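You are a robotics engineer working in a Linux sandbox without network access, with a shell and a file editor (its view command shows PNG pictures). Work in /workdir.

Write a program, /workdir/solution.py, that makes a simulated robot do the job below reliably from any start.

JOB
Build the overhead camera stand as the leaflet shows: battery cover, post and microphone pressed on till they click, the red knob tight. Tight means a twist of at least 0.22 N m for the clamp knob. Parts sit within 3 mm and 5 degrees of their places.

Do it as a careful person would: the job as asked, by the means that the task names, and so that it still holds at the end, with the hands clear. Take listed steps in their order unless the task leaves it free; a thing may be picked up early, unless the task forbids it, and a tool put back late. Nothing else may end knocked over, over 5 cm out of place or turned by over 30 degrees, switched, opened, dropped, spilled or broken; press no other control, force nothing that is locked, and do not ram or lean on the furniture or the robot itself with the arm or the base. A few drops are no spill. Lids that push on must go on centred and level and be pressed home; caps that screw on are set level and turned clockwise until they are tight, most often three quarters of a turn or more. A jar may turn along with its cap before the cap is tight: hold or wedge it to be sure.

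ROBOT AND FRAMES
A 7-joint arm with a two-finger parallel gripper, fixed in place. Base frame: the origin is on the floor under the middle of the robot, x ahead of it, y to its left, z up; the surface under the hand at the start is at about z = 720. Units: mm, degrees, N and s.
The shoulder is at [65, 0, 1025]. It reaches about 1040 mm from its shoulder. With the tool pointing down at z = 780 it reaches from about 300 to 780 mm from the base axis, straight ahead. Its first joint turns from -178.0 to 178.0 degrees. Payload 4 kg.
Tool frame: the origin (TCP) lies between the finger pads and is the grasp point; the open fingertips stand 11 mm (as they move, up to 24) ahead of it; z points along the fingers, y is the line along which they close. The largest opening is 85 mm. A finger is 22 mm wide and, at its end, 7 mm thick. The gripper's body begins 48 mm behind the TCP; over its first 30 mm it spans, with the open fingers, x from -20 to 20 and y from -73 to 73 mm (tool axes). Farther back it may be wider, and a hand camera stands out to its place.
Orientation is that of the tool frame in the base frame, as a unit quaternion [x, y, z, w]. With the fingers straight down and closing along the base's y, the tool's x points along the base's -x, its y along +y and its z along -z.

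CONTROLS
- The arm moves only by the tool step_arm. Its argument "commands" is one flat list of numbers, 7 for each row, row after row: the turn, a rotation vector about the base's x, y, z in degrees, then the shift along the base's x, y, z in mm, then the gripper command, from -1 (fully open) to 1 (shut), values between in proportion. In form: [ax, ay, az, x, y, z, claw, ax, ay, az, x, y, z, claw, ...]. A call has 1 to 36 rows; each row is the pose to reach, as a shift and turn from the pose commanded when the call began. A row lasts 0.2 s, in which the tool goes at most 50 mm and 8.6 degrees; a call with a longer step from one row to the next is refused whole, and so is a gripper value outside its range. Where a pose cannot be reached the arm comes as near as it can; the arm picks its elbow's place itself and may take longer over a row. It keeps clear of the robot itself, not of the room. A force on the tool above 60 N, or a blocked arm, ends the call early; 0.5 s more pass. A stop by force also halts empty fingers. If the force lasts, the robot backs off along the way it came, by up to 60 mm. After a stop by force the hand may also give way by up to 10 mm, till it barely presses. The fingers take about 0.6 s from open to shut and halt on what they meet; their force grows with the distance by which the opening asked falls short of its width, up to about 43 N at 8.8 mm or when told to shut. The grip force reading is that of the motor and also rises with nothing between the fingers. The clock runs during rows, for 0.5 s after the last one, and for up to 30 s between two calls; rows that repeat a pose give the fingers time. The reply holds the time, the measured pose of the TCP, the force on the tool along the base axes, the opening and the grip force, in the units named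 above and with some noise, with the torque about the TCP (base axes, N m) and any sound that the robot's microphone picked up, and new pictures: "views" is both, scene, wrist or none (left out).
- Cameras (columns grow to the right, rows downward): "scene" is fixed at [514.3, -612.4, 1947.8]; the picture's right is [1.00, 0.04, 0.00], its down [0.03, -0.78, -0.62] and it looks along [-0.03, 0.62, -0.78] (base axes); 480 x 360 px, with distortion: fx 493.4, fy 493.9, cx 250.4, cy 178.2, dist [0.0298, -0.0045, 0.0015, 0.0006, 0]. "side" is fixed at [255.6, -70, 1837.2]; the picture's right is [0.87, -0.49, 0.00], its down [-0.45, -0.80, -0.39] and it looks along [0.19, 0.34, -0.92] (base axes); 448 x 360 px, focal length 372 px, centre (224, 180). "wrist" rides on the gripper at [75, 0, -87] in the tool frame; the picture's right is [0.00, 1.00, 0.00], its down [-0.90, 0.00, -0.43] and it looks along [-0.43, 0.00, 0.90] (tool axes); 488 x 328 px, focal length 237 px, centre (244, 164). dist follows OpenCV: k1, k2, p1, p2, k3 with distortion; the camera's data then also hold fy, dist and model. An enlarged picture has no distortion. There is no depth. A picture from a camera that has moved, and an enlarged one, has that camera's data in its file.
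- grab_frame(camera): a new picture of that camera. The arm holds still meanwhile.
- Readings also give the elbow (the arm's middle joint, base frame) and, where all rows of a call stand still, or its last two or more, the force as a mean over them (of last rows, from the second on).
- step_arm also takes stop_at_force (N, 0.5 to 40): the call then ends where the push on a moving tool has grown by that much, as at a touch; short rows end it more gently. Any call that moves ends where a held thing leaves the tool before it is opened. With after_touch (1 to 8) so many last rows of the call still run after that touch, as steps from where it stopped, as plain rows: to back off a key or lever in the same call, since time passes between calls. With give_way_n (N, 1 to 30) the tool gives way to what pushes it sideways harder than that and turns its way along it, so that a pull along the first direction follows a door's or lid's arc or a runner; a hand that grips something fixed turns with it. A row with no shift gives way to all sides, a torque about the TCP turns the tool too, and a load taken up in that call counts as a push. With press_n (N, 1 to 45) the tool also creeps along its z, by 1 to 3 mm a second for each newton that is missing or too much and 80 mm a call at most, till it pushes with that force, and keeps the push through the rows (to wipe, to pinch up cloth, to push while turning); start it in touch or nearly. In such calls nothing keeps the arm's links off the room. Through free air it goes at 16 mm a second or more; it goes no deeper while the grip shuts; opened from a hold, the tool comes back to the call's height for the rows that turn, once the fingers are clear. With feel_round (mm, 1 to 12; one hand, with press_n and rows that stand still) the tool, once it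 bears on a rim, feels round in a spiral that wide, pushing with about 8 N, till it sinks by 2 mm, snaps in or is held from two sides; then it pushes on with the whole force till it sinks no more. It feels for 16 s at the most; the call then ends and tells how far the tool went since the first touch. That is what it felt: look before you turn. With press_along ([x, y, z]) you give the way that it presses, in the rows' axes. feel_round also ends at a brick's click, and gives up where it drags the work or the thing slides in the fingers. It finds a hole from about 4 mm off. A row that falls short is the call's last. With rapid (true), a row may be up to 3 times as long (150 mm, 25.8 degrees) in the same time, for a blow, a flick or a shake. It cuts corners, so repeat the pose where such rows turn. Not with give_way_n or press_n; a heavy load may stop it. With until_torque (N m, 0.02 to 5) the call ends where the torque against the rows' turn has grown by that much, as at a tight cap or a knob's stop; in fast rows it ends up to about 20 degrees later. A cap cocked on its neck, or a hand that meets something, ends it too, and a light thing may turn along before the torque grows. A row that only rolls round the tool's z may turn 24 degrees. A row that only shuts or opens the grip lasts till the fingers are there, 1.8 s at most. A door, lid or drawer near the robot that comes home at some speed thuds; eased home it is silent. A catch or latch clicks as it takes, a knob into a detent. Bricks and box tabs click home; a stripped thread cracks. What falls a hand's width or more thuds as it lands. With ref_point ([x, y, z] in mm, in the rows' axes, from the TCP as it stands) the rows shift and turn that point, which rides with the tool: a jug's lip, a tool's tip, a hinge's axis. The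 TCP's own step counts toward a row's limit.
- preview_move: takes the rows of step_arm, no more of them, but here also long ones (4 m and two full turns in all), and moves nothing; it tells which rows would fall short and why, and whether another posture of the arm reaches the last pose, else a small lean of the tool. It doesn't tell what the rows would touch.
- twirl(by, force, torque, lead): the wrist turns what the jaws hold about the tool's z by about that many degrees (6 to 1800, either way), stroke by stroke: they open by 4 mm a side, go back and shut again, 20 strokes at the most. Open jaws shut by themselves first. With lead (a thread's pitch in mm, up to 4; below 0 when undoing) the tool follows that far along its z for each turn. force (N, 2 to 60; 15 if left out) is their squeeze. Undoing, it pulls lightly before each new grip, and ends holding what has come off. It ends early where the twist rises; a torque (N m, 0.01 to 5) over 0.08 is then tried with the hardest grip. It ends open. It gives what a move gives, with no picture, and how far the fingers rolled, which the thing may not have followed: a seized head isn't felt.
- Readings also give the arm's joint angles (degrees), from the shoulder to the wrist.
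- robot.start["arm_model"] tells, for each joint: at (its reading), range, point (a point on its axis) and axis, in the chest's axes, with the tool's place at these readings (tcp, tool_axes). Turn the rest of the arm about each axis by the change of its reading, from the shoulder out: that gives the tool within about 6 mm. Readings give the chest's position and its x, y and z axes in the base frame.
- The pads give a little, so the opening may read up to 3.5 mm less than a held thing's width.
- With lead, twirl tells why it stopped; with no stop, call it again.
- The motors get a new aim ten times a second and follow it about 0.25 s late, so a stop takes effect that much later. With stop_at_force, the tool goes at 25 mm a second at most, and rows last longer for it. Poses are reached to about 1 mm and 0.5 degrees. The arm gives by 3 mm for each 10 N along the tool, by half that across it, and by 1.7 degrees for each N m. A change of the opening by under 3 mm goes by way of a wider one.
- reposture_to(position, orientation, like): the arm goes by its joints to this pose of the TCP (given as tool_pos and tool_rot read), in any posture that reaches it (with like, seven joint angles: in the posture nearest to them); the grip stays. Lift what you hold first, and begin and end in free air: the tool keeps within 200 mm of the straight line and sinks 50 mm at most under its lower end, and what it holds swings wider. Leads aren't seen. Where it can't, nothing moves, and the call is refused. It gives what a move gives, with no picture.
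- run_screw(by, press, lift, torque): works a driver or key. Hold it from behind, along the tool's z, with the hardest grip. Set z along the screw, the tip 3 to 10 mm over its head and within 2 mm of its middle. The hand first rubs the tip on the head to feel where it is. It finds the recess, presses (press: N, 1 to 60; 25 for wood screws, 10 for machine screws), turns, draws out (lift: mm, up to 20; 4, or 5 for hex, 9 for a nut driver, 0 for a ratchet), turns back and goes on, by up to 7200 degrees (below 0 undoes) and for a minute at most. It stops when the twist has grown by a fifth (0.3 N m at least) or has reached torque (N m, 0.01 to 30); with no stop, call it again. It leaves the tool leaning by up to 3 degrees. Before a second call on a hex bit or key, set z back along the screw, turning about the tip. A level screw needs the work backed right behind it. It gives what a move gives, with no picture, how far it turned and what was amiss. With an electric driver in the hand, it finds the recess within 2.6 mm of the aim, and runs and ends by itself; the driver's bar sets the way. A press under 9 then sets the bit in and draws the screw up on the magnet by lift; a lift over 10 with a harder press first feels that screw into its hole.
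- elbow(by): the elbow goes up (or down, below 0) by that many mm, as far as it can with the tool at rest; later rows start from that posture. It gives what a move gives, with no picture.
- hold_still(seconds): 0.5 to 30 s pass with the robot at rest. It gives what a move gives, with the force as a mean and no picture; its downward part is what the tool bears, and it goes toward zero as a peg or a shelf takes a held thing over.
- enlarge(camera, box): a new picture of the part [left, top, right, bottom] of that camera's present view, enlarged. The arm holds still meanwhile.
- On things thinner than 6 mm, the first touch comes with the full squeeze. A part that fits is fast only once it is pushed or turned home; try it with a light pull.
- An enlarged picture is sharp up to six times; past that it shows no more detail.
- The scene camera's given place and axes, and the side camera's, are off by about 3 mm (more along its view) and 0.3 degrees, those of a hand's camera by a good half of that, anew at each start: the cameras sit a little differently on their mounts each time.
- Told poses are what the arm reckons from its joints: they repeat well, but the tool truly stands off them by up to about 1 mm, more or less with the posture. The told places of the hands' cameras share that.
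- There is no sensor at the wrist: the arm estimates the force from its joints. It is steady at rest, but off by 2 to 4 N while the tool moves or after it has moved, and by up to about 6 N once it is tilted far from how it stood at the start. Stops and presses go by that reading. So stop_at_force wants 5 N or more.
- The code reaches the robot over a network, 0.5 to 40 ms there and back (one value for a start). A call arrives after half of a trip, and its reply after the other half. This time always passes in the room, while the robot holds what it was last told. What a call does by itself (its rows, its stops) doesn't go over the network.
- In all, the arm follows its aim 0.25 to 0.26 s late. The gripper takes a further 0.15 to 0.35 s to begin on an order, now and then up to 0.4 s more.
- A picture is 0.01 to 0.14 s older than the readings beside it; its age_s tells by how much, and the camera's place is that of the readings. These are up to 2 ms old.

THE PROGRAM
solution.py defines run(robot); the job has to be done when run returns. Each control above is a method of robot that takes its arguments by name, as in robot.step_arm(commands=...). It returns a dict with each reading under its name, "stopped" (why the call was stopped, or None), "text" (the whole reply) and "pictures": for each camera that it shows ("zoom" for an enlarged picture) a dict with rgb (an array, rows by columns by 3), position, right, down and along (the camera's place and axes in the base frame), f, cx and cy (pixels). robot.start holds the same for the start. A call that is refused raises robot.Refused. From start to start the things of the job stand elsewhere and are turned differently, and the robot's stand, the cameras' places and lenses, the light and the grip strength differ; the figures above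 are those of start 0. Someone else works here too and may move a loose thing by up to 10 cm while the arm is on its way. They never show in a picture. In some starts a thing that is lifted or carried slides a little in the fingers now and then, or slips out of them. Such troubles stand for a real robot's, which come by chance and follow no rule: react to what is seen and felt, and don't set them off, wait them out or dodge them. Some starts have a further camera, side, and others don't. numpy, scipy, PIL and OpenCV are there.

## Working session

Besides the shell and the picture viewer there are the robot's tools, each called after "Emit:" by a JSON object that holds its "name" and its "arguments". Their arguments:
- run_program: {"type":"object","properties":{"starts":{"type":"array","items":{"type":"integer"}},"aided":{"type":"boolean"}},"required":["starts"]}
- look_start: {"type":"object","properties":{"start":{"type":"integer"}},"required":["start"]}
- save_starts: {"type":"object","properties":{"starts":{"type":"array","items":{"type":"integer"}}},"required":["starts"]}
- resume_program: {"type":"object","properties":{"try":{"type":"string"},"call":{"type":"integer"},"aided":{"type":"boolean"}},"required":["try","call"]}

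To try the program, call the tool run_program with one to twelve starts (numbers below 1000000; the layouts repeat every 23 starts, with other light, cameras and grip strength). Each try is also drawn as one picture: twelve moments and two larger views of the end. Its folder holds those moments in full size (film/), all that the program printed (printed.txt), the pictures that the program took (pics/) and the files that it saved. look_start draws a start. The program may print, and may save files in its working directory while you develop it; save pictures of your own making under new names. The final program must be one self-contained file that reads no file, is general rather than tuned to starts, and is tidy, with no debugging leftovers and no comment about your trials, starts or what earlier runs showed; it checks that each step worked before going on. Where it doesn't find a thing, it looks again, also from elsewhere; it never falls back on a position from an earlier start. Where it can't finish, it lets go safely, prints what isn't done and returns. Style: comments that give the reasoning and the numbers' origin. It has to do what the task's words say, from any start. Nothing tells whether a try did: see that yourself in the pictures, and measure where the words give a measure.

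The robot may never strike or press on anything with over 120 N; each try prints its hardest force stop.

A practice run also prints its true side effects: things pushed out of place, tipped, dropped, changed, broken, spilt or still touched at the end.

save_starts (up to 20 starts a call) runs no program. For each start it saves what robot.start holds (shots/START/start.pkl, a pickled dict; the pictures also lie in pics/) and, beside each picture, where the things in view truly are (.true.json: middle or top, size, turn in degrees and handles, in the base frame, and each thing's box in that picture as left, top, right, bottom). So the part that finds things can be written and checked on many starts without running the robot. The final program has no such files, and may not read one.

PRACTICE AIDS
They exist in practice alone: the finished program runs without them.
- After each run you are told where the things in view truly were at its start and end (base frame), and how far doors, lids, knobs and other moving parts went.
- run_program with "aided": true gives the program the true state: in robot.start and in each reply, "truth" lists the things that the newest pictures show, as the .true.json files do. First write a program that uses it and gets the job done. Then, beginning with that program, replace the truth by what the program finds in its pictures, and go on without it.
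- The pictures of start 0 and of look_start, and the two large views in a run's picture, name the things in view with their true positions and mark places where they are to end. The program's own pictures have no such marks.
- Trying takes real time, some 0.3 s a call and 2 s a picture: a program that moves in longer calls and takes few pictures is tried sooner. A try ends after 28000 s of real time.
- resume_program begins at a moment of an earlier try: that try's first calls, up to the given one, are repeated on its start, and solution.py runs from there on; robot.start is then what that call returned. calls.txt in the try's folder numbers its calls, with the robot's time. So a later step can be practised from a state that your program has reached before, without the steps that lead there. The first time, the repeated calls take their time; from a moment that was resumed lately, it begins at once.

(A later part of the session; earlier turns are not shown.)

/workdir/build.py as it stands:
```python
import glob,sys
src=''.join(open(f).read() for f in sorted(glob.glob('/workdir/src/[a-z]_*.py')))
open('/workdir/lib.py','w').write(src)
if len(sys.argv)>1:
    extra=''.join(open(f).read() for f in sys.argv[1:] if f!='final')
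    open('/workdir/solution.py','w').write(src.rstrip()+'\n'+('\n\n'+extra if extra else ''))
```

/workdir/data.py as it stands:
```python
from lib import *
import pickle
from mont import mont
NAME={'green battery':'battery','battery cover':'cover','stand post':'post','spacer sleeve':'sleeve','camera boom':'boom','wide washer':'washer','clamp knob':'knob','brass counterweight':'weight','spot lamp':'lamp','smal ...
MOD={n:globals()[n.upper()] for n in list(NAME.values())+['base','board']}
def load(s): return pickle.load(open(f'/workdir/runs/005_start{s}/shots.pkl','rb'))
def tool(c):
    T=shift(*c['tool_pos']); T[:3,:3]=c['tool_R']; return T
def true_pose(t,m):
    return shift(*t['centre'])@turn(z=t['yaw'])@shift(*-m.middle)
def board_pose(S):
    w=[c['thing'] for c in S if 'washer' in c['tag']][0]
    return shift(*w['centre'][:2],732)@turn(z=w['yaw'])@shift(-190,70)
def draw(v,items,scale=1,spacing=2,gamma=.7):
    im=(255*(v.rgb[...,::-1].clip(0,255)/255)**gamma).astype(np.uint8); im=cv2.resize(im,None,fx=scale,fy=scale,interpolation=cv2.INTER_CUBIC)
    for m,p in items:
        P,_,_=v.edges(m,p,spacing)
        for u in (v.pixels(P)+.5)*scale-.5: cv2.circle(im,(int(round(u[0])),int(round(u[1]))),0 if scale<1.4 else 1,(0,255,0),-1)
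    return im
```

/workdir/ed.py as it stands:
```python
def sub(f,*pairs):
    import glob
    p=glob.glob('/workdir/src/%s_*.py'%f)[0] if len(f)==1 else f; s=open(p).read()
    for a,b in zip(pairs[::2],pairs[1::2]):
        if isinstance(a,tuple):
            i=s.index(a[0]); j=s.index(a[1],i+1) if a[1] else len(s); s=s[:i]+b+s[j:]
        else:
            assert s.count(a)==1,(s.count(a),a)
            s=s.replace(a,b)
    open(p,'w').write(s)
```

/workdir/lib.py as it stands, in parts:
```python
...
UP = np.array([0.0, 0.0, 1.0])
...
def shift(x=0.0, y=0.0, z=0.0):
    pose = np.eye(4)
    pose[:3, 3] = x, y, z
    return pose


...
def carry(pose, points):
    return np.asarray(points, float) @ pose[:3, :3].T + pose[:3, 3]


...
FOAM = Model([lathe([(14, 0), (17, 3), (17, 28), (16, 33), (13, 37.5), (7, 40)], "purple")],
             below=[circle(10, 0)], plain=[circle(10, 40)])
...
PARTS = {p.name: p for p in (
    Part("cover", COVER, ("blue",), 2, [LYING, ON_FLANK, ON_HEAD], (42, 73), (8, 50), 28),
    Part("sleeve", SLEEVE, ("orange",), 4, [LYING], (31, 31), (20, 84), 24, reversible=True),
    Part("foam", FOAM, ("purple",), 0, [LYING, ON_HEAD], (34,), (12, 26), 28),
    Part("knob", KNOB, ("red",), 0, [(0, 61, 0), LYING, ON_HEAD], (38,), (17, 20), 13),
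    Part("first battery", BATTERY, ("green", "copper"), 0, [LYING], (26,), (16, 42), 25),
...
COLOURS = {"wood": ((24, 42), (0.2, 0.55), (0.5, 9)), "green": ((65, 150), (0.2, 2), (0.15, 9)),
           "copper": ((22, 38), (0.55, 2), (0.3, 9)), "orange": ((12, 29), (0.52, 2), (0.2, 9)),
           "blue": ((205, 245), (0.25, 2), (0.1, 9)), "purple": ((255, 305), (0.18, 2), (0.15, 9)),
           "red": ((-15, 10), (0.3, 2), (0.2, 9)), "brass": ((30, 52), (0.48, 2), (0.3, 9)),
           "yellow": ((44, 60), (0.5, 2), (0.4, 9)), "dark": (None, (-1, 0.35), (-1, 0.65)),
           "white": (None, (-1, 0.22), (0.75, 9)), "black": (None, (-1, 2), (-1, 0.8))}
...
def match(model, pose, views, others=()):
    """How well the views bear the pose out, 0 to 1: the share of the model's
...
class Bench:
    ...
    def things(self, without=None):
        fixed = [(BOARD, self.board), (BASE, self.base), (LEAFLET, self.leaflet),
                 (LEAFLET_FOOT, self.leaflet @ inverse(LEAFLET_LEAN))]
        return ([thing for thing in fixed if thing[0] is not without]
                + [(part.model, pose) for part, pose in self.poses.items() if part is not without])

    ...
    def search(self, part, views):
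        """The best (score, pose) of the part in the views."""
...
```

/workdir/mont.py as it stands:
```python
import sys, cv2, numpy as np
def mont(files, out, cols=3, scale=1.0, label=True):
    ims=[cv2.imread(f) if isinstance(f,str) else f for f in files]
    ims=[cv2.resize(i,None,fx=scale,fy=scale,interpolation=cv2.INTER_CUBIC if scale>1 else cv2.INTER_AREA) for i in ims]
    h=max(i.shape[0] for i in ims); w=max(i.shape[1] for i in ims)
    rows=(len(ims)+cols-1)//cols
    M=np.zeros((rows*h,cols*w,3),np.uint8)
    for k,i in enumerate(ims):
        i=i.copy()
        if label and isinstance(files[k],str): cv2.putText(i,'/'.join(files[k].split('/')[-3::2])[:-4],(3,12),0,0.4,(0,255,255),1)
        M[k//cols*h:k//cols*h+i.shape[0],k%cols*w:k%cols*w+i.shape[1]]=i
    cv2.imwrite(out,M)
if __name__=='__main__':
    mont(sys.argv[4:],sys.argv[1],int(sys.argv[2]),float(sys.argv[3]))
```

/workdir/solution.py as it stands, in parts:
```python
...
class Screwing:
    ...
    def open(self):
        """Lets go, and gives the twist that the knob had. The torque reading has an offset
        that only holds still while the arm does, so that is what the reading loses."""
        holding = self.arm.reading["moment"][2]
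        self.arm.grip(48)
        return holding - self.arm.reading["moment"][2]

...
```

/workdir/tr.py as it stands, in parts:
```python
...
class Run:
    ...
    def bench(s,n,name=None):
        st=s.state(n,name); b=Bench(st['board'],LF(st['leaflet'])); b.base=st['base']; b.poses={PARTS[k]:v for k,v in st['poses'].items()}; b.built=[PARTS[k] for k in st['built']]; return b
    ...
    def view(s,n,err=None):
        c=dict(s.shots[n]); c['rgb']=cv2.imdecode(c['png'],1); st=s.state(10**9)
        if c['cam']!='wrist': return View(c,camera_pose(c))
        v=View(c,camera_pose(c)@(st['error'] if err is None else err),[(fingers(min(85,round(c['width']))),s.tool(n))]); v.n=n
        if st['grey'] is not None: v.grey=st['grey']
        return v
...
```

```bash
cd /workdir && sed -n 1,110p src/c_vision.py; grep -n "def match" -A42 src/c_vision.py; python3 tr.py 046_start248 inspect:foam
```

```text
# ------------------------------------------------------------------ vision

# Hue, saturation and brightness (1: the grey table) of each paint. The ranges are
# wide because faces seen at a slant mirror the wood, and flat tops the lamps.
COLOURS = {"wood": ((24, 42), (0.2, 0.55), (0.5, 9)), "green": ((65, 150), (0.2, 2), (0.15, 9)),
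           "copper": ((22, 38), (0.55, 2), (0.3, 9)), "orange": ((12, 29), (0.52, 2), (0.2, 9)),
           "blue": ((205, 245), (0.25, 2), (0.1, 9)), "purple": ((255, 305), (0.18, 2), (0.15, 9)),
           "red": ((-15, 10), (0.3, 2), (0.2, 9)), "brass": ((30, 52), (0.48, 2), (0.3, 9)),
           "yellow": ((44, 60), (0.5, 2), (0.4, 9)), "dark": (None, (-1, 0.35), (-1, 0.65)),
           "white": (None, (-1, 0.22), (0.75, 9)), "black": (None, (-1, 2), (-1, 0.8))}
DIRECTIONS = 8


def within(value, span, soft):
    return np.clip(0.5 + np.minimum(value - span[0], span[1] - value) / soft, 0, 1)


class View:
    """A picture, the pose of the camera that took it, and what may hide things in it."""

    def __init__(self, picture, pose, screens=()):
        self.rgb = cv2.GaussianBlur(picture["rgb"].astype(np.float32), (0, 0), 0.7)
        self.f = picture["f"]
        # The camera's data count from a pixel's corner, OpenCV from its middle.
        self.centre = np.array([picture["cx"], picture["cy"]]) - 0.5
        self.limit = np.array(self.rgb.shape[1::-1]) - 1
        self.pose, self.screens = pose, list(screens)
        # Until the table has been found: most of the room is grey.
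        self.grey = np.median(self.rgb.reshape(-1, 3), 0)
        self.maps = {}  # in bytes, as a survey keeps some thirty for each view

    @property
    def eye(self):
        return self.pose[:3, 3]

    def pixels(self, points):
        seen = (points - self.eye) @ self.pose[:3, :3]
        return self.centre + self.f * seen[..., :2] / np.maximum(seen[..., 2:], 1.0)

    def grain(self, point):
        """Millimetres to a pixel at that point."""
        return max((point - self.eye) @ self.pose[:3, 2], 1.0) / self.f

    def sees(self, points, others=()):
        at = self.pixels(points)
        inside = ((at > 2) & (at < self.limit - 2)).all(1)
        if inside.any():
            inside[inside] = ~Bulk(self.screens + list(others)).hides(points[inside], self.eye).any(0)
        return inside

    def shows(self, model, pose, others=()):
        """The share of the model that is in the picture and not hidden (but by what it stands on)."""
        return self.sees(carry(pose, model.skin.dots[::7]) + 3 * UP, others).mean()

    def edges(self, model, pose, spacing, others=()):
        """The model's edges that this picture can show, in the base frame."""
        points, across, owner = model.edges(carry(inverse(pose), self.eye), spacing)
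        points, across = carry(pose, points), across @ pose[:3, :3].T
        shown = self.sees(points, others)
        return points[shown], across[shown], owner[shown]

    def sample(self, image, points):
        at = self.pixels(points).astype(np.float32)
        return cv2.remap(image, at[..., 0], at[..., 1], cv2.INTER_LINEAR, borderMode=cv2.BORDER_REPLICATE)

    def painted(self, name, points):
        """How well the picture fits a paint at these points, 0 to 1."""
        return self.sample(self.colour(name), points) / 255

    def slopes(self):
        """For each of eight directions: how clear an edge runs across it, 0 to 255."""
        if "slopes" not in self.maps:
            level = np.log(cv2.GaussianBlur(self.rgb, (0, 0), 0.7) + 30)
            gx, gy = cv2.Sobel(level, -1, 1, 0, scale=1 / 8), cv2.Sobel(level, -1, 0, 1, scale=1 / 8)
            xx, xy, yy = (gx * gx).sum(2), (gx * gy).sum(2), (gy * gy).sum(2)
            # Most pixels show no edge, so the median is this camera's grain.
            power = (xx + yy) / (8 * np.median(xx + yy) + 1e-4)
            clear = 255 * power ** 2 / (power ** 2 + 1)
            a = np.arange(DIRECTIONS, dtype=np.float32) * np.pi / DIRECTIONS
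            shares = [(c * c * xx + 2 * c * s * xy + s * s * yy) / (xx + yy + 1e-9)
                      for c, s in zip(np.cos(a), np.sin(a))]
            self.maps["slopes"] = [np.uint8(clear * share ** 3 + 0.5) for share in shares]
        return self.maps["slopes"]

    def near_edges(self, pixels):
        """The slopes, each spread over that many pixels to either side."""
        size = 2 * int(round(pixels)) + 1
        if size not in self.maps:
            self.maps[size] = np.array([cv2.blur(cv2.dilate(s, np.ones((size, size))), (size, size))
                                        for s in self.slopes()])
        return self.maps[size]

    def colour(self, name):
        """How well each pixel fits a paint, 0 to 255. "busy" is where edges cross, as
        on print or bare metal and never on the plain table or along its rim."""
        if name == "busy" and name not in self.maps:
            spread = [cv2.blur(s, (21, 21)) for s in self.slopes()]
            crossing = np.max([np.minimum(spread[k], spread[k - DIRECTIONS // 2]) for k in range(DIRECTIONS)], 0)
            self.maps[name] = np.uint8(np.minimum(crossing / 0.12, 255))
        if name not in self.maps:
            hue, saturation, value = cv2.split(cv2.cvtColor(self.rgb / self.grey, cv2.COLOR_RGB2HSV))
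            hues, saturations, values = COLOURS[name]
            fits = within(saturation, saturations, 0.1) * within(value, values, 0.15)
            if hues:
                fits *= within(wrapped(hue - np.mean(hues)) + np.mean(hues), hues, 5)
            self.maps[name] = np.uint8(255 * fits + 0.5)
        return self.maps[name]

    def paint(self, model, pose, points, across, owner, inset):
        """For the given edge points: (colour, points just inside, points just outside)."""
202:def match(model, pose, views, others=()):
203-    """How well the views bear the pose out, 0 to 1: the share of the model's
204-    edges that are there, less for edges that shouldn't be, and for paint that
205-    is missing inside or spills outside."""
206-    def edge_at(view, points, across):
207-        slack = np.hypot(0.7, 0.6 * view.grain(points.mean(0)))
208-        offsets, clearness = edge_candidates(view, points, across, 2.5 * slack)
209-        return (clearness * np.exp(-0.5 * (offsets / slack) ** 2)).max(1)
210-
211-    def mean(values, default):
212-        return float(np.concatenate(values).mean()) if values else default
213-
214-    support, rims, inside, outside = [], [], [], []
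215-    doubt, weight = 0.0, 0.02
216-    for view in views:
217-        points, across, owner = view.edges(model, pose, model.spacing, others)
218-        if len(points) < 8:
219-            continue
220-        support.append(edge_at(view, points, across))
221-        if owner.max() >= len(model.solids):
222-            rims.append(support[-1][owner >= len(model.solids)])
223-        for line in model.plain:
224-            dots, along = spaced(carry(pose, line), model.spacing)
225-            # Seen at a grazing angle, the line merges with the outline.
226-            squareness = unit(view.eye - dots[0]) @ pose[:3, 2]
227-            if squareness > 0.25 and view.sees(dots, others).mean() > 0.7:
228-                doubt += (squareness - 0.25) * edge_at(view, dots, unit(np.cross(along, dots - view.eye))).mean()
229-                weight += squareness - 0.25
230-        grain = view.grain(points.mean(0))
231-        for colour, inner, outer in view.paint(model, pose, points, across, owner, max(2.0, 2 * grain)):
232-            if len(inner):
233-                inside.append(view.painted(colour, inner[None])[0])
234-            if len(outer) and COLOURS.get(colour, [None])[0]:
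235-                outside.append(view.painted(colour, outer[None])[0])
236-    # Any round rim passes for the washer's outline; only its hole tells it apart.
237-    telling = min(2 * mean(rims, 0.3), 1.0) if model is WASHER else 1.0
238-    return (mean(support, 0.0) * telling * (1 - 0.5 * doubt / weight)
239-            * (0.3 + 0.7 * mean(inside, 1.0)) * (1 - 0.7 * mean(outside, 0.0)))
240-
241-
242-def scan(model, pose, offsets, views, tolerance):
243-    """Tries the pose shifted by each offset. Gives the best score and its pose."""
244-    total, weight = np.zeros(len(offsets)), 0.0
```

View /workdir/tmp/v.png

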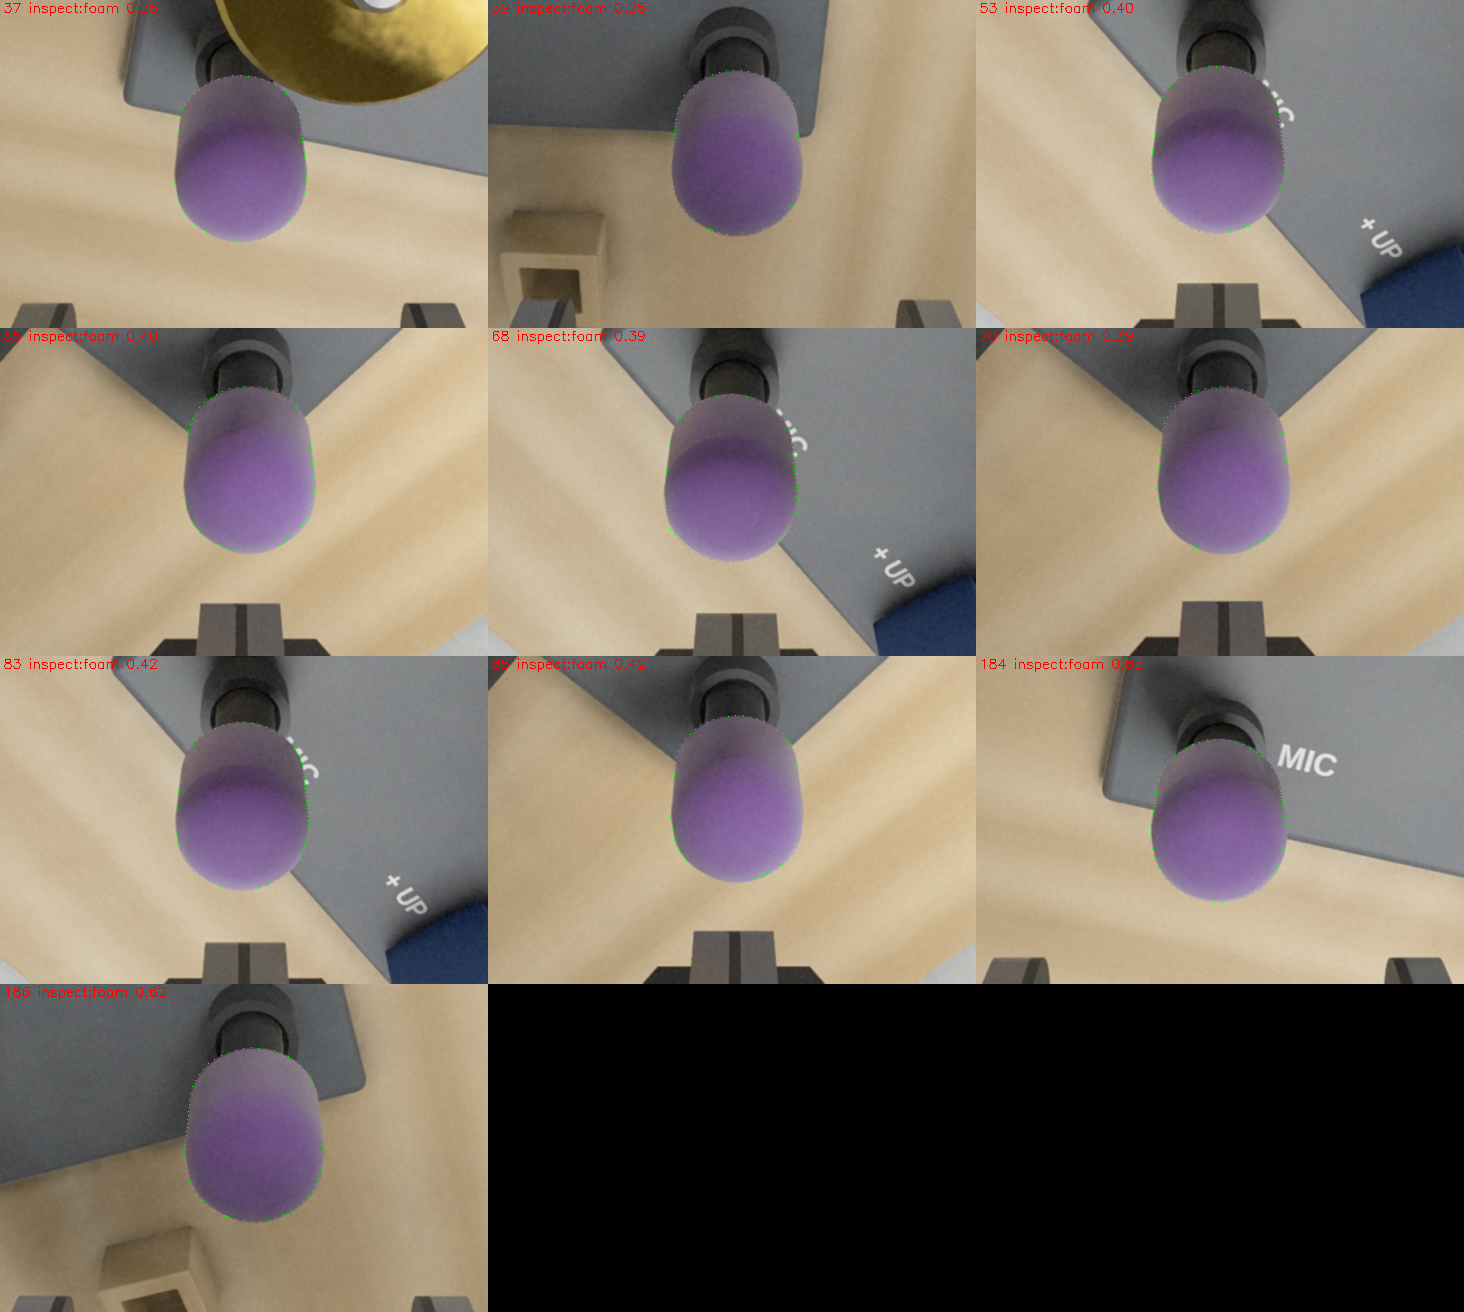

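```bash
cd /workdir && cat > t22.py <<'E'
from tr import *
import glob,os,lib
rows=[]
for rn in sorted(glob.glob('runs/03[2-9]_*')+glob.glob('runs/04*')):
    if not os.path.exists(rn+'/trace.pkl'): continue
    R=Run(rn[5:]); done=set()
    for n,tag,m,pose,vs,sc in R.fits:
        if m=='foam' and (tag.endswith('inspect:foam') or tag.endswith('check_stand')) and n not in done:
            done.add(n)
            try: b=R.bench(n)
            except IndexError: continue
            o=b.things(PARTS['foam']); out=[]
            for c in (((255,305),(0.18,2),(0.15,9)),((255,325),(0.13,2),(0.15,9)),((255,345),(0.1,2),(0.15,9))):
                lib.COLOURS['purple']=c; out.append(match(FOAM,pose,[R.view(v) for v in vs],o))
            rows.append((out,rn[5:],tag[-11:],sc))
rows.sort()
for r in rows[:34]+rows[-2:]: print(np.round(r[0],2),r[1],r[2],round(r[3],2))
E
python3 t22.py
```

```text
[0.07 0.07 0.07] 032_start18 nspect:foam 0.07
[0.14 0.15 0.16] 032_start18 nspect:foam 0.14
[0.15 0.16 0.17] 032_start18 nspect:foam 0.15
[0.15 0.17 0.17] 032_start18 nspect:foam 0.15
[0.17 0.19 0.2 ] 032_start18 nspect:foam 0.17
[0.18 0.19 0.2 ] 032_start13 nspect:foam 0.18
[0.19 0.22 0.22] 032_start13 nspect:foam 0.19
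[0.54 0.61 0.76] 044_start239 check_stand 0.54
[0.54 0.63 0.69] 038_start48 check_stand 0.54
[0.55 0.68 0.72] 035_start40 nspect:foam 0.55
[0.56 0.61 0.64] 035_start21 check_stand 0.56
[0.56 0.64 0.68] 032_start13 check_stand 0.56
[0.56 0.65 0.71] 044_start251 nspect:foam 0.56
[0.56 0.68 0.73] 035_start21 nspect:foam 0.56
[0.57 0.7  0.75] 035_start40 check_stand 0.57
[0.57 0.63 0.76] 044_start239 nspect:foam 0.57
[0.58 0.7  0.77] 037_start61 check_stand 0.58
[0.59 0.68 0.7 ] 037_start66 check_stand 0.59
[0.59 0.7  0.74] 044_start251 check_stand 0.59
[0.59 0.71 0.75] 037_start67 check_stand 0.59
[0.59 0.7  0.71] 044_start235 check_stand 0.59
[0.59 0.69 0.73] 037_start67 nspect:foam 0.59
[0.6  0.73 0.77] 037_start61 nspect:foam 0.6
[0.6  0.68 0.75] 032_start15 check_stand 0.6
[0.61 0.72 0.75] 035_start22 check_stand 0.61
[0.61 0.76 0.8 ] 035_start22 nspect:foam 0.61
[0.61 0.73 0.76] 038_start64 check_stand 0.61
[0.61 0.75 0.82] 032_start15 nspect:foam 0.61
[0.62 0.72 0.74] 037_start65 check_stand 0.62
[0.62 0.74 0.76] 032_start18 check_stand 0.62
[0.62 0.74 0.78] 046_start248 nspect:foam 0.62
[0.62 0.76 0.79] 038_start62 nspect:foam 0.62
[0.63 0.72 0.75] 032_start16 check_stand 0.63
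[0.63 0.73 0.77] 046_start248 nspect:foam 0.39
[0.74 0.78 0.81] 044_start231 check_stand 0.74
[0.75 0.86 0.89] 035_start19 nspect:foam 0.75
```

```bash
cd /workdir && cat > t23.py <<'E'
from tr import *
import glob,os,lib
F=PARTS['foam']
for rn in (sorted(glob.glob('runs/03[25]_*')+glob.glob('runs/037_*')+glob.glob('runs/044*')))[int(sys.argv[1])::2]:
    if not os.path.exists(rn+'/trace.pkl'): continue
    R=Run(rn[5:]); ns=[n for n,c in R.shots.items() if c['tag'].startswith('survey') and '/' not in c['tag']][:16]
    k=[k for k in R.states if k[1]=='do'][0]; out=[]
    for c in (((255,305),(0.18,2),(0.15,9)),((255,330),(0.13,2),(0.15,9))):
        lib.COLOURS['purple']=c; b=R.bench(k[0],'do'); true=b.poses[F]
        b.poses={p:q for p,q in b.poses.items() if p.name in ('cover','sleeve')}
        vs=[R.view(n) for n in ns]; s,p=b.search(F,vs)
        # the best look-alike once the real one is masked
        b.poses[PARTS['lamp']]=true; b.poses[PARTS['camera']]=shift(*carry(true,FOAM.middle)-25*UP)
        s2,p2=b.search(F,vs)
        out.append((round(s,2),round(np.linalg.norm((p-true)[:3,3])),round(s2,2),None if p2 is None else round(np.linalg.norm((p2-true)[:3,3]))))
    print(rn[5:],out,flush=True)
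E
(python3 t23.py 0 > tmp/a.txt & python3 t23.py 1 > tmp/b.txt; wait); cat tmp/a.txt tmp/b.txt | sed 's/np.float64//g'
```

```text
032_start13 [((0.53), 0, 0.0, None), ((0.58), 0, 0.0, None)]
032_start15 [((0.59), 0, 0.0, None), ((0.64), 0, 0.0, None)]
032_start17 [((0.66), 0, 0.0, None), ((0.66), 0, 0.0, None)]
035_start19 [((0.67), 0, 0.0, None), ((0.76), 0, 0.0, None)]
035_start21 [((0.39), 2, 0.0, None), ((0.43), 2, 0.0, None)]
035_start40 [((0.65), 0, 0.0, None), ((0.62), 0, 0.0, None)]
037_start59 [((0.53), 0, 0.0, None), ((0.57), 0, 0.0, None)]
037_start61 [((0.58), 0, 0.0, None), ((0.64), 0, 0.0, None)]
037_start66 [((0.69), 0, 0.0, None), ((0.73), 0, 0.0, None)]
044_start231 [((0.55), 0, 0.0, None), ((0.57), 0, 0.0, None)]
044_start239 [(0.61, 0, 0.0, None), (0.67, 0, 0.0, None)]
044_start247 [((0.65), 0, 0.0, None), ((0.65), 0, 0.0, None)]
032_start14 [((0.57), 0, 0.0, None), ((0.61), 0, 0.0, None)]
032_start16 [((0.72), 0, 0.0, None), ((0.78), 0, 0.0, None)]
032_start18 [(0.73, 0, 0.0, None), (0.74, 0, 0.0, None)]
035_start20 [((0.6), 0, 0.0, None), ((0.63), 0, 0.0, None)]
035_start22 [((0.54), 0, 0.0, None), ((0.63), 0, 0.0, None)]
035_start41 [(0.65, 0, 0.0, None), (0.67, 0, 0.0, None)]
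037_start60 [((0.58), 0, 0.0, None), ((0.63), 0, 0.0, None)]
037_start65 [((0.64), 0, 0.0, None), ((0.73), 0, 0.0, None)]
037_start67 [((0.47), 1, 0.0, None), ((0.51), 1, 0.0, None)]
044_start235 [(0.7, 0, 0.0, None), (0.7, 0, 0.0, None)]
044_start243 [((0.61), 0, 0.0, None), ((0.65), 0, 0.0, None)]
044_start251 [((0.47), 1, 0.0, None), ((0.51), 1, 0.0, None)]
```

```bash
cd /workdir && cat > tmp/e.py <<'E'
from ed import sub
sub('c','"purple": ((255, 305), (0.18, 2)','"purple": ((255, 330), (0.13, 2)')
E
python3 -c "exec(open('tmp/e.py').read())" && python3 build.py final && python3 -m py_compile solution.py && awk 'length>120' solution.py | wc -l; cp solution.py bak/final_047.py; cp -r src bak/src_047
```

```text
0
```

Emit:
{"name": "run_program", "arguments": {"starts": [233,237,241,245,271,273]}}

```text
start 233: the program ran to its end; ended at 912 s after 557 calls; force stops 0; side effects: none; picture: runs/047_start233/film.png
truly, at the start (base frame, mm): green battery middle [322.0, 199.0, 757.0], turned -3.0 degrees; green battery middle [288.0, 566.0, 757.0], turned 97.0 degrees; spacer sleeve middle [330.0, 525.0, 778.0], turned -98.0 degrees; camera boom middle [170.0, 312.0, 751.0], turned 132.0 degrees; wide washer middle [523.0, 56.0, 741.0], turned -45.0 degrees; brass counterweight middle [795.0, 65.0, 743.0], turned 139.0 degrees; spot lamp middle [764.0, -18.0, 736.0], turned 82.0 degrees; small camera middle [351.0, 125.0, 754.0], turned 84.0 degrees; foam windscreen middle [544.0, -53.0, 752.0], turned 68.0 degrees; battery cover middle [107.0, 511.0, 754.0], turned 0.0 degrees; stand post middle [131.0, 624.0, 733.0], turned 135.0 degrees; clamp knob middle [697.0, -81.0, 736.0], turned 109.0 degrees; pencil microphone middle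 [240.0, 537.0, 769.0], turned -45.0 degrees; camera stand base middle [477.0, 279.0, 752.0], turned -45.0 degrees; camera parts board middle [438.0, 240.0, 740.0], turned -45.0 degrees
truly, at the end (base frame, mm): green battery middle [473.0, 211.0, 769.0], turned -30.0 degrees; green battery middle [494.0, 189.0, 769.0], turned 67.0 degrees; spacer sleeve middle [479.0, 324.0, 826.0], turned -135.0 degrees; camera boom middle [503.0, 301.0, 891.0], turned -46.0 degrees; wide washer middle [480.0, 325.0, 895.0], turned -53.0 degrees; brass counterweight middle [432.0, 374.0, 893.0], turned 165.0 degrees; spot lamp middle [520.0, 285.0, 886.0], turned 63.0 degrees; small camera middle [563.0, 241.0, 888.0], turned -46.0 degrees; foam windscreen middle [373.0, 309.0, 813.0], turned 121.0 degrees; battery cover middle [483.0, 200.0, 772.0], turned 135.0 degrees; stand post middle [480.0, 324.0, 826.0], turned 135.0 degrees; clamp knob middle [480.0, 324.0, 910.0], turned 30.0 degrees; pencil microphone middle [374.0, 310.0, 782.0], turned -32.0 degrees; camera stand base middle [476.0, 278.0, 752.0], turned -45.0 degrees; camera parts board middle [438.0, 240.0, 740.0], turned -45.0 degrees
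truly, parts that move: door lever turns from 0 (shut) to 40 (open) degrees: -0 at the start, -0 to -0 on the way, -0 at the end
The stand is built.

start 237: the program ran to its end; ended at 804 s after 506 calls; force stops 0; side effects: none; picture: runs/047_start237/film.png
truly, at the start (base frame, mm): green battery middle [177.0, 327.0, 745.0], turned -98.0 degrees; green battery middle [119.0, 387.0, 745.0], turned 117.0 degrees; spacer sleeve middle [203.0, 554.0, 778.0], turned 116.0 degrees; camera boom middle [341.0, 280.0, 751.0], turned -45.0 degrees; wide washer middle [487.0, 162.0, 741.0], turned -45.0 degrees; brass counterweight middle [358.0, 150.0, 731.0], turned -149.0 degrees; spot lamp middle [750.0, 114.0, 736.0], turned 60.0 degrees; small camera middle [485.0, 72.0, 754.0], turned 64.0 degrees; foam windscreen middle [711.0, 229.0, 752.0], turned 27.0 degrees; battery cover middle [61.0, 497.0, 760.0], turned 137.0 degrees; stand post middle [53.0, 610.0, 801.0], turned -136.0 degrees; clamp knob middle [646.0, 280.0, 745.0], turned -19.0 degrees; pencil microphone middle [204.0, 643.0, 769.0], turned -45.0 degrees; camera parts board middle [402.0, 346.0, 740.0], turned -45.0 degrees; camera stand base middle [441.0, 385.0, 752.0], turned -45.0 degrees
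truly, at the end (base frame, mm): green battery middle [459.0, 296.0, 769.0], turned 145.0 degrees; green battery middle [438.0, 317.0, 769.0], turned 81.0 degrees; spacer sleeve middle [445.0, 431.0, 826.0], turned 45.0 degrees; camera boom middle [468.0, 408.0, 891.0], turned -46.0 degrees; wide washer middle [445.0, 432.0, 895.0], turned -82.0 degrees; brass counterweight middle [397.0, 480.0, 893.0], turned -142.0 degrees; spot lamp middle [485.0, 391.0, 886.0], turned 36.0 degrees; small camera middle [527.0, 347.0, 888.0], turned -46.0 degrees; foam windscreen middle [338.0, 417.0, 813.0], turned 75.0 degrees; battery cover middle [449.0, 307.0, 772.0], turned -45.0 degrees; stand post middle [445.0, 431.0, 826.0], turned 135.0 degrees; clamp knob middle [445.0, 431.0, 910.0], turned 85.0 degrees; pencil microphone middle [339.0, 417.0, 782.0], turned -28.0 degrees; camera parts board middle [402.0, 346.0, 740.0], turned -45.0 degrees; camera stand base middle [442.0, 385.0, 752.0], turned -45.0 degrees
truly, parts that move: door lever turns from 0 (shut) to 40 (open) degrees: -0 at the start, -0 to -0 on the way, -0 at the end
The stand is built.

start 241: the program ran to its end; ended at 1133 s after 679 calls; force stops 0; side effects: none; picture: runs/047_start241/film.png
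truly, at the start (base frame, mm): green battery middle [323.0, 340.0, 757.0], turned 103.0 degrees; green battery middle [333.0, 456.0, 757.0], turned 69.0 degrees; spacer sleeve middle [114.0, 458.0, 778.0], turned 171.0 degrees; camera boom middle [390.0, 174.0, 751.0], turned 143.0 degrees; wide washer middle [558.0, 91.0, 741.0], turned -45.0 degrees; brass counterweight middle [829.0, 97.0, 743.0], turned 170.0 degrees; spot lamp middle [595.0, 24.0, 748.0], turned -115.0 degrees; small camera middle [705.0, 180.0, 754.0], turned -173.0 degrees; foam windscreen middle [683.0, 26.0, 752.0], turned -17.0 degrees; battery cover middle [331.0, 607.0, 760.0], turned -97.0 degrees; stand post middle [220.0, 521.0, 813.0], turned 111.0 degrees; clamp knob middle [629.0, -52.0, 745.0], turned -9.0 degrees; pencil microphone middle [275.0, 572.0, 769.0], turned -45.0 degrees; camera parts board middle [473.0, 275.0, 740.0], turned -45.0 degrees; camera stand base middle [512.0, 314.0, 752.0], turned -45.0 degrees
truly, at the end (base frame, mm): green battery middle [529.0, 226.0, 769.0], turned -9.0 degrees; green battery middle [508.0, 247.0, 769.0], turned 37.0 degrees; spacer sleeve middle [515.0, 360.0, 826.0], turned 134.0 degrees; camera boom middle [538.0, 338.0, 891.0], turned -45.0 degrees; wide washer middle [515.0, 361.0, 895.0], turned -41.0 degrees; brass counterweight middle [467.0, 409.0, 893.0], turned 155.0 degrees; spot lamp middle [555.0, 321.0, 886.0], turned -131.0 degrees; small camera middle [598.0, 278.0, 888.0], turned 135.0 degrees; foam windscreen middle [408.0, 345.0, 813.0], turned 29.0 degrees; battery cover middle [518.0, 237.0, 772.0], turned 135.0 degrees; stand post middle [515.0, 360.0, 826.0], turned -45.0 degrees; clamp knob middle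 [515.0, 360.0, 910.0], turned 120.0 degrees; pencil microphone middle [409.0, 346.0, 782.0], turned -30.0 degrees; camera parts board middle [473.0, 275.0, 740.0], turned -45.0 degrees; camera stand base middle [511.0, 314.0, 752.0], turned -45.0 degrees
truly, parts that move: door lever turns from 0 (shut) to 40 (open) degrees: -0 at the start, -0 to -0 on the way, -0 at the end
second battery: it has been moved
post: it has slipped out of the fingers
post: it has slipped out of the fingers
The stand is built.

start 245: the program ran to its end; ended at 1232 s after 757 calls; force stops 0; side effects: none; picture: runs/047_start245/film.png
truly, at the start (base frame, mm): green battery middle [380.0, 409.0, 757.0], turned 66.0 degrees; green battery middle [135.0, 469.0, 733.0], turned 42.0 degrees; spacer sleeve middle [245.0, 466.0, 778.0], turned 80.0 degrees; camera boom middle [397.0, 153.0, 751.0], turned -40.0 degrees; wide washer middle [593.0, 56.0, 741.0], turned -45.0 degrees; brass counterweight middle [639.0, -95.0, 743.0], turned 91.0 degrees; spot lamp middle [805.0, 19.0, 748.0], turned 138.0 degrees; small camera middle [785.0, -86.0, 742.0], turned -93.0 degrees; foam windscreen middle [590.0, -16.0, 752.0], turned 26.0 degrees; battery cover middle [429.0, 554.0, 757.0], turned 30.0 degrees; stand post middle [231.0, 673.0, 733.0], turned -70.0 degrees; clamp knob middle [805.0, 127.0, 745.0], turned 22.0 degrees; pencil microphone middle [310.0, 537.0, 769.0], turned -45.0 degrees; camera parts board middle [508.0, 240.0, 740.0], turned -45.0 degrees; camera stand base middle [547.0, 279.0, 752.0], turned -45.0 degrees
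truly, at the end (base frame, mm): green battery middle [565.0, 190.0, 769.0], turned -90.0 degrees; green battery middle [544.0, 214.0, 769.0], turned -102.0 degrees; spacer sleeve middle [551.0, 326.0, 826.0], turned 45.0 degrees; camera boom middle [574.0, 303.0, 891.0], turned -46.0 degrees; wide washer middle [551.0, 326.0, 895.0], turned -51.0 degrees; brass counterweight middle [504.0, 375.0, 893.0], turned 151.0 degrees; spot lamp middle [592.0, 286.0, 886.0], turned 120.0 degrees; small camera middle [633.0, 243.0, 888.0], turned 134.0 degrees; foam windscreen middle [444.0, 311.0, 813.0], turned 71.0 degrees; battery cover middle [554.0, 202.0, 772.0], turned -45.0 degrees; stand post middle [551.0, 325.0, 826.0], turned 135.0 degrees; clamp knob middle [551.0, 325.0, 910.0], turned 111.0 degrees; pencil microphone middle [445.0, 311.0, 782.0], turned -15.0 degrees; camera parts board middle [508.0, 240.0, 740.0], turned -45.0 degrees; camera stand base middle [547.0, 279.0, 752.0], turned -45.0 degrees
truly, parts that move: door lever turns from 0 (shut) to 40 (open) degrees: -0 at the start, -0 to -0 on the way, -0 at the end
first battery: it has slipped out of the fingers
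first battery: it has slipped out of the fingers
first battery: it has slipped out of the fingers
second battery: it has slid too far in the fingers
boom: it has slipped out of the fingers
weight: it has slipped out of the fingers
The stand is built.

start 271: the program ran to its end; ended at 934 s after 580 calls; force stops 0; side effects: none; picture: runs/047_start271/film.png
truly, at the start (base frame, mm): green battery middle [221.0, 519.0, 757.0], turned -91.0 degrees; green battery middle [142.0, 304.0, 745.0], turned -66.0 degrees; spacer sleeve middle [17.0, 451.0, 778.0], turned -43.0 degrees; camera boom middle [305.0, 245.0, 751.0], turned -45.0 degrees; wide washer middle [452.0, 127.0, 741.0], turned -45.0 degrees; brass counterweight middle [724.0, 184.0, 738.0], turned 31.0 degrees; spot lamp middle [293.0, 152.0, 736.0], turned -53.0 degrees; small camera middle [637.0, -3.0, 742.0], turned -33.0 degrees; foam windscreen middle [700.0, 285.0, 740.0], turned 178.0 degrees; battery cover middle [64.0, 628.0, 748.0], turned 164.0 degrees; stand post middle [93.0, 468.0, 813.0], turned -14.0 degrees; clamp knob middle [697.0, 108.0, 745.0], turned -173.0 degrees; pencil microphone middle [169.0, 607.0, 769.0], turned -45.0 degrees
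truly, at the end (base frame, mm): green battery middle [403.0, 284.0, 769.0], turned -115.0 degrees; green battery middle [425.0, 263.0, 769.0], turned 179.0 degrees; spacer sleeve middle [410.0, 396.0, 826.0], turned -136.0 degrees; camera boom middle [433.0, 374.0, 891.0], turned -46.0 degrees; wide washer middle [410.0, 397.0, 895.0], turned -69.0 degrees; brass counterweight middle [363.0, 446.0, 893.0], turned 88.0 degrees; spot lamp middle [450.0, 357.0, 886.0], turned -101.0 degrees; small camera middle [492.0, 313.0, 888.0], turned -46.0 degrees; foam windscreen middle [304.0, 383.0, 813.0], turned -165.0 degrees; battery cover middle [414.0, 273.0, 772.0], turned -45.0 degrees; stand post middle [410.0, 397.0, 826.0], turned -45.0 degrees; clamp knob middle [410.0, 397.0, 910.0], turned -57.0 degrees; pencil microphone middle [304.0, 383.0, 782.0], turned -31.0 degrees; camera stand base middle [407.0, 351.0, 752.0], turned -45.0 degrees; camera parts board middle [367.0, 311.0, 740.0], turned -45.0 degrees
The stand is built.

start 273: the program ran to its end; ended at 1004 s after 621 calls; force stops 0; side effects: none; picture: runs/047_start273/film.png
truly, at the start (base frame, mm): green battery middle [219.0, 479.0, 757.0], turned 120.0 degrees; green battery middle [43.0, 668.0, 745.0], turned 166.0 degrees; spacer sleeve middle [83.0, 504.0, 778.0], turned -180.0 degrees; camera boom middle [305.0, 285.0, 751.0], turned -59.0 degrees; wide washer middle [452.0, 197.0, 741.0], turned -45.0 degrees; brass counterweight middle [436.0, 88.0, 739.0], turned 23.0 degrees; spot lamp middle [740.0, 147.0, 736.0], turned -159.0 degrees; small camera middle [597.0, 281.0, 754.0], turned 91.0 degrees; foam windscreen middle [510.0, 134.0, 752.0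], turned 110.0 degrees; battery cover middle [358.0, 636.0, 756.0], turned 56.0 degrees; stand post middle [287.0, 659.0, 813.0], turned -155.0 degrees; clamp knob middle [614.0, 55.0, 733.0], turned 79.0 degrees; pencil microphone middle [169.0, 678.0, 769.0], turned -45.0 degrees; camera parts board middle [367.0, 381.0, 740.0], turned -45.0 degrees; camera stand base middle [406.0, 420.0, 752.0], turned -45.0 degrees
truly, at the end (base frame, mm): green battery middle [402.0, 353.0, 769.0], turned 94.0 degrees; green battery middle [423.0, 332.0, 769.0], turned 25.0 degrees; spacer sleeve middle [409.0, 466.0, 826.0], turned 134.0 degrees; camera boom middle [433.0, 443.0, 891.0], turned -45.0 degrees; wide washer middle [409.0, 467.0, 895.0], turned -71.0 degrees; brass counterweight middle [362.0, 515.0, 893.0], turned 112.0 degrees; spot lamp middle [449.0, 426.0, 886.0], turned -64.0 degrees; small camera middle [492.0, 383.0, 888.0], turned -46.0 degrees; foam windscreen middle [303.0, 451.0, 813.0], turned 156.0 degrees; battery cover middle [413.0, 342.0, 772.0], turned 135.0 degrees; stand post middle [409.0, 466.0, 826.0], turned -135.0 degrees; clamp knob middle [409.0, 466.0, 910.0], turned -140.0 degrees; pencil microphone middle [303.0, 452.0, 782.0], turned -39.0 degrees; camera parts board middle [367.0, 381.0, 740.0], turned -45.0 degrees; camera stand base middle [406.0, 420.0, 752.0], turned -45.0 degrees
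cover: it has slipped out of the fingers
knob: it has been moved
The stand is built.
```

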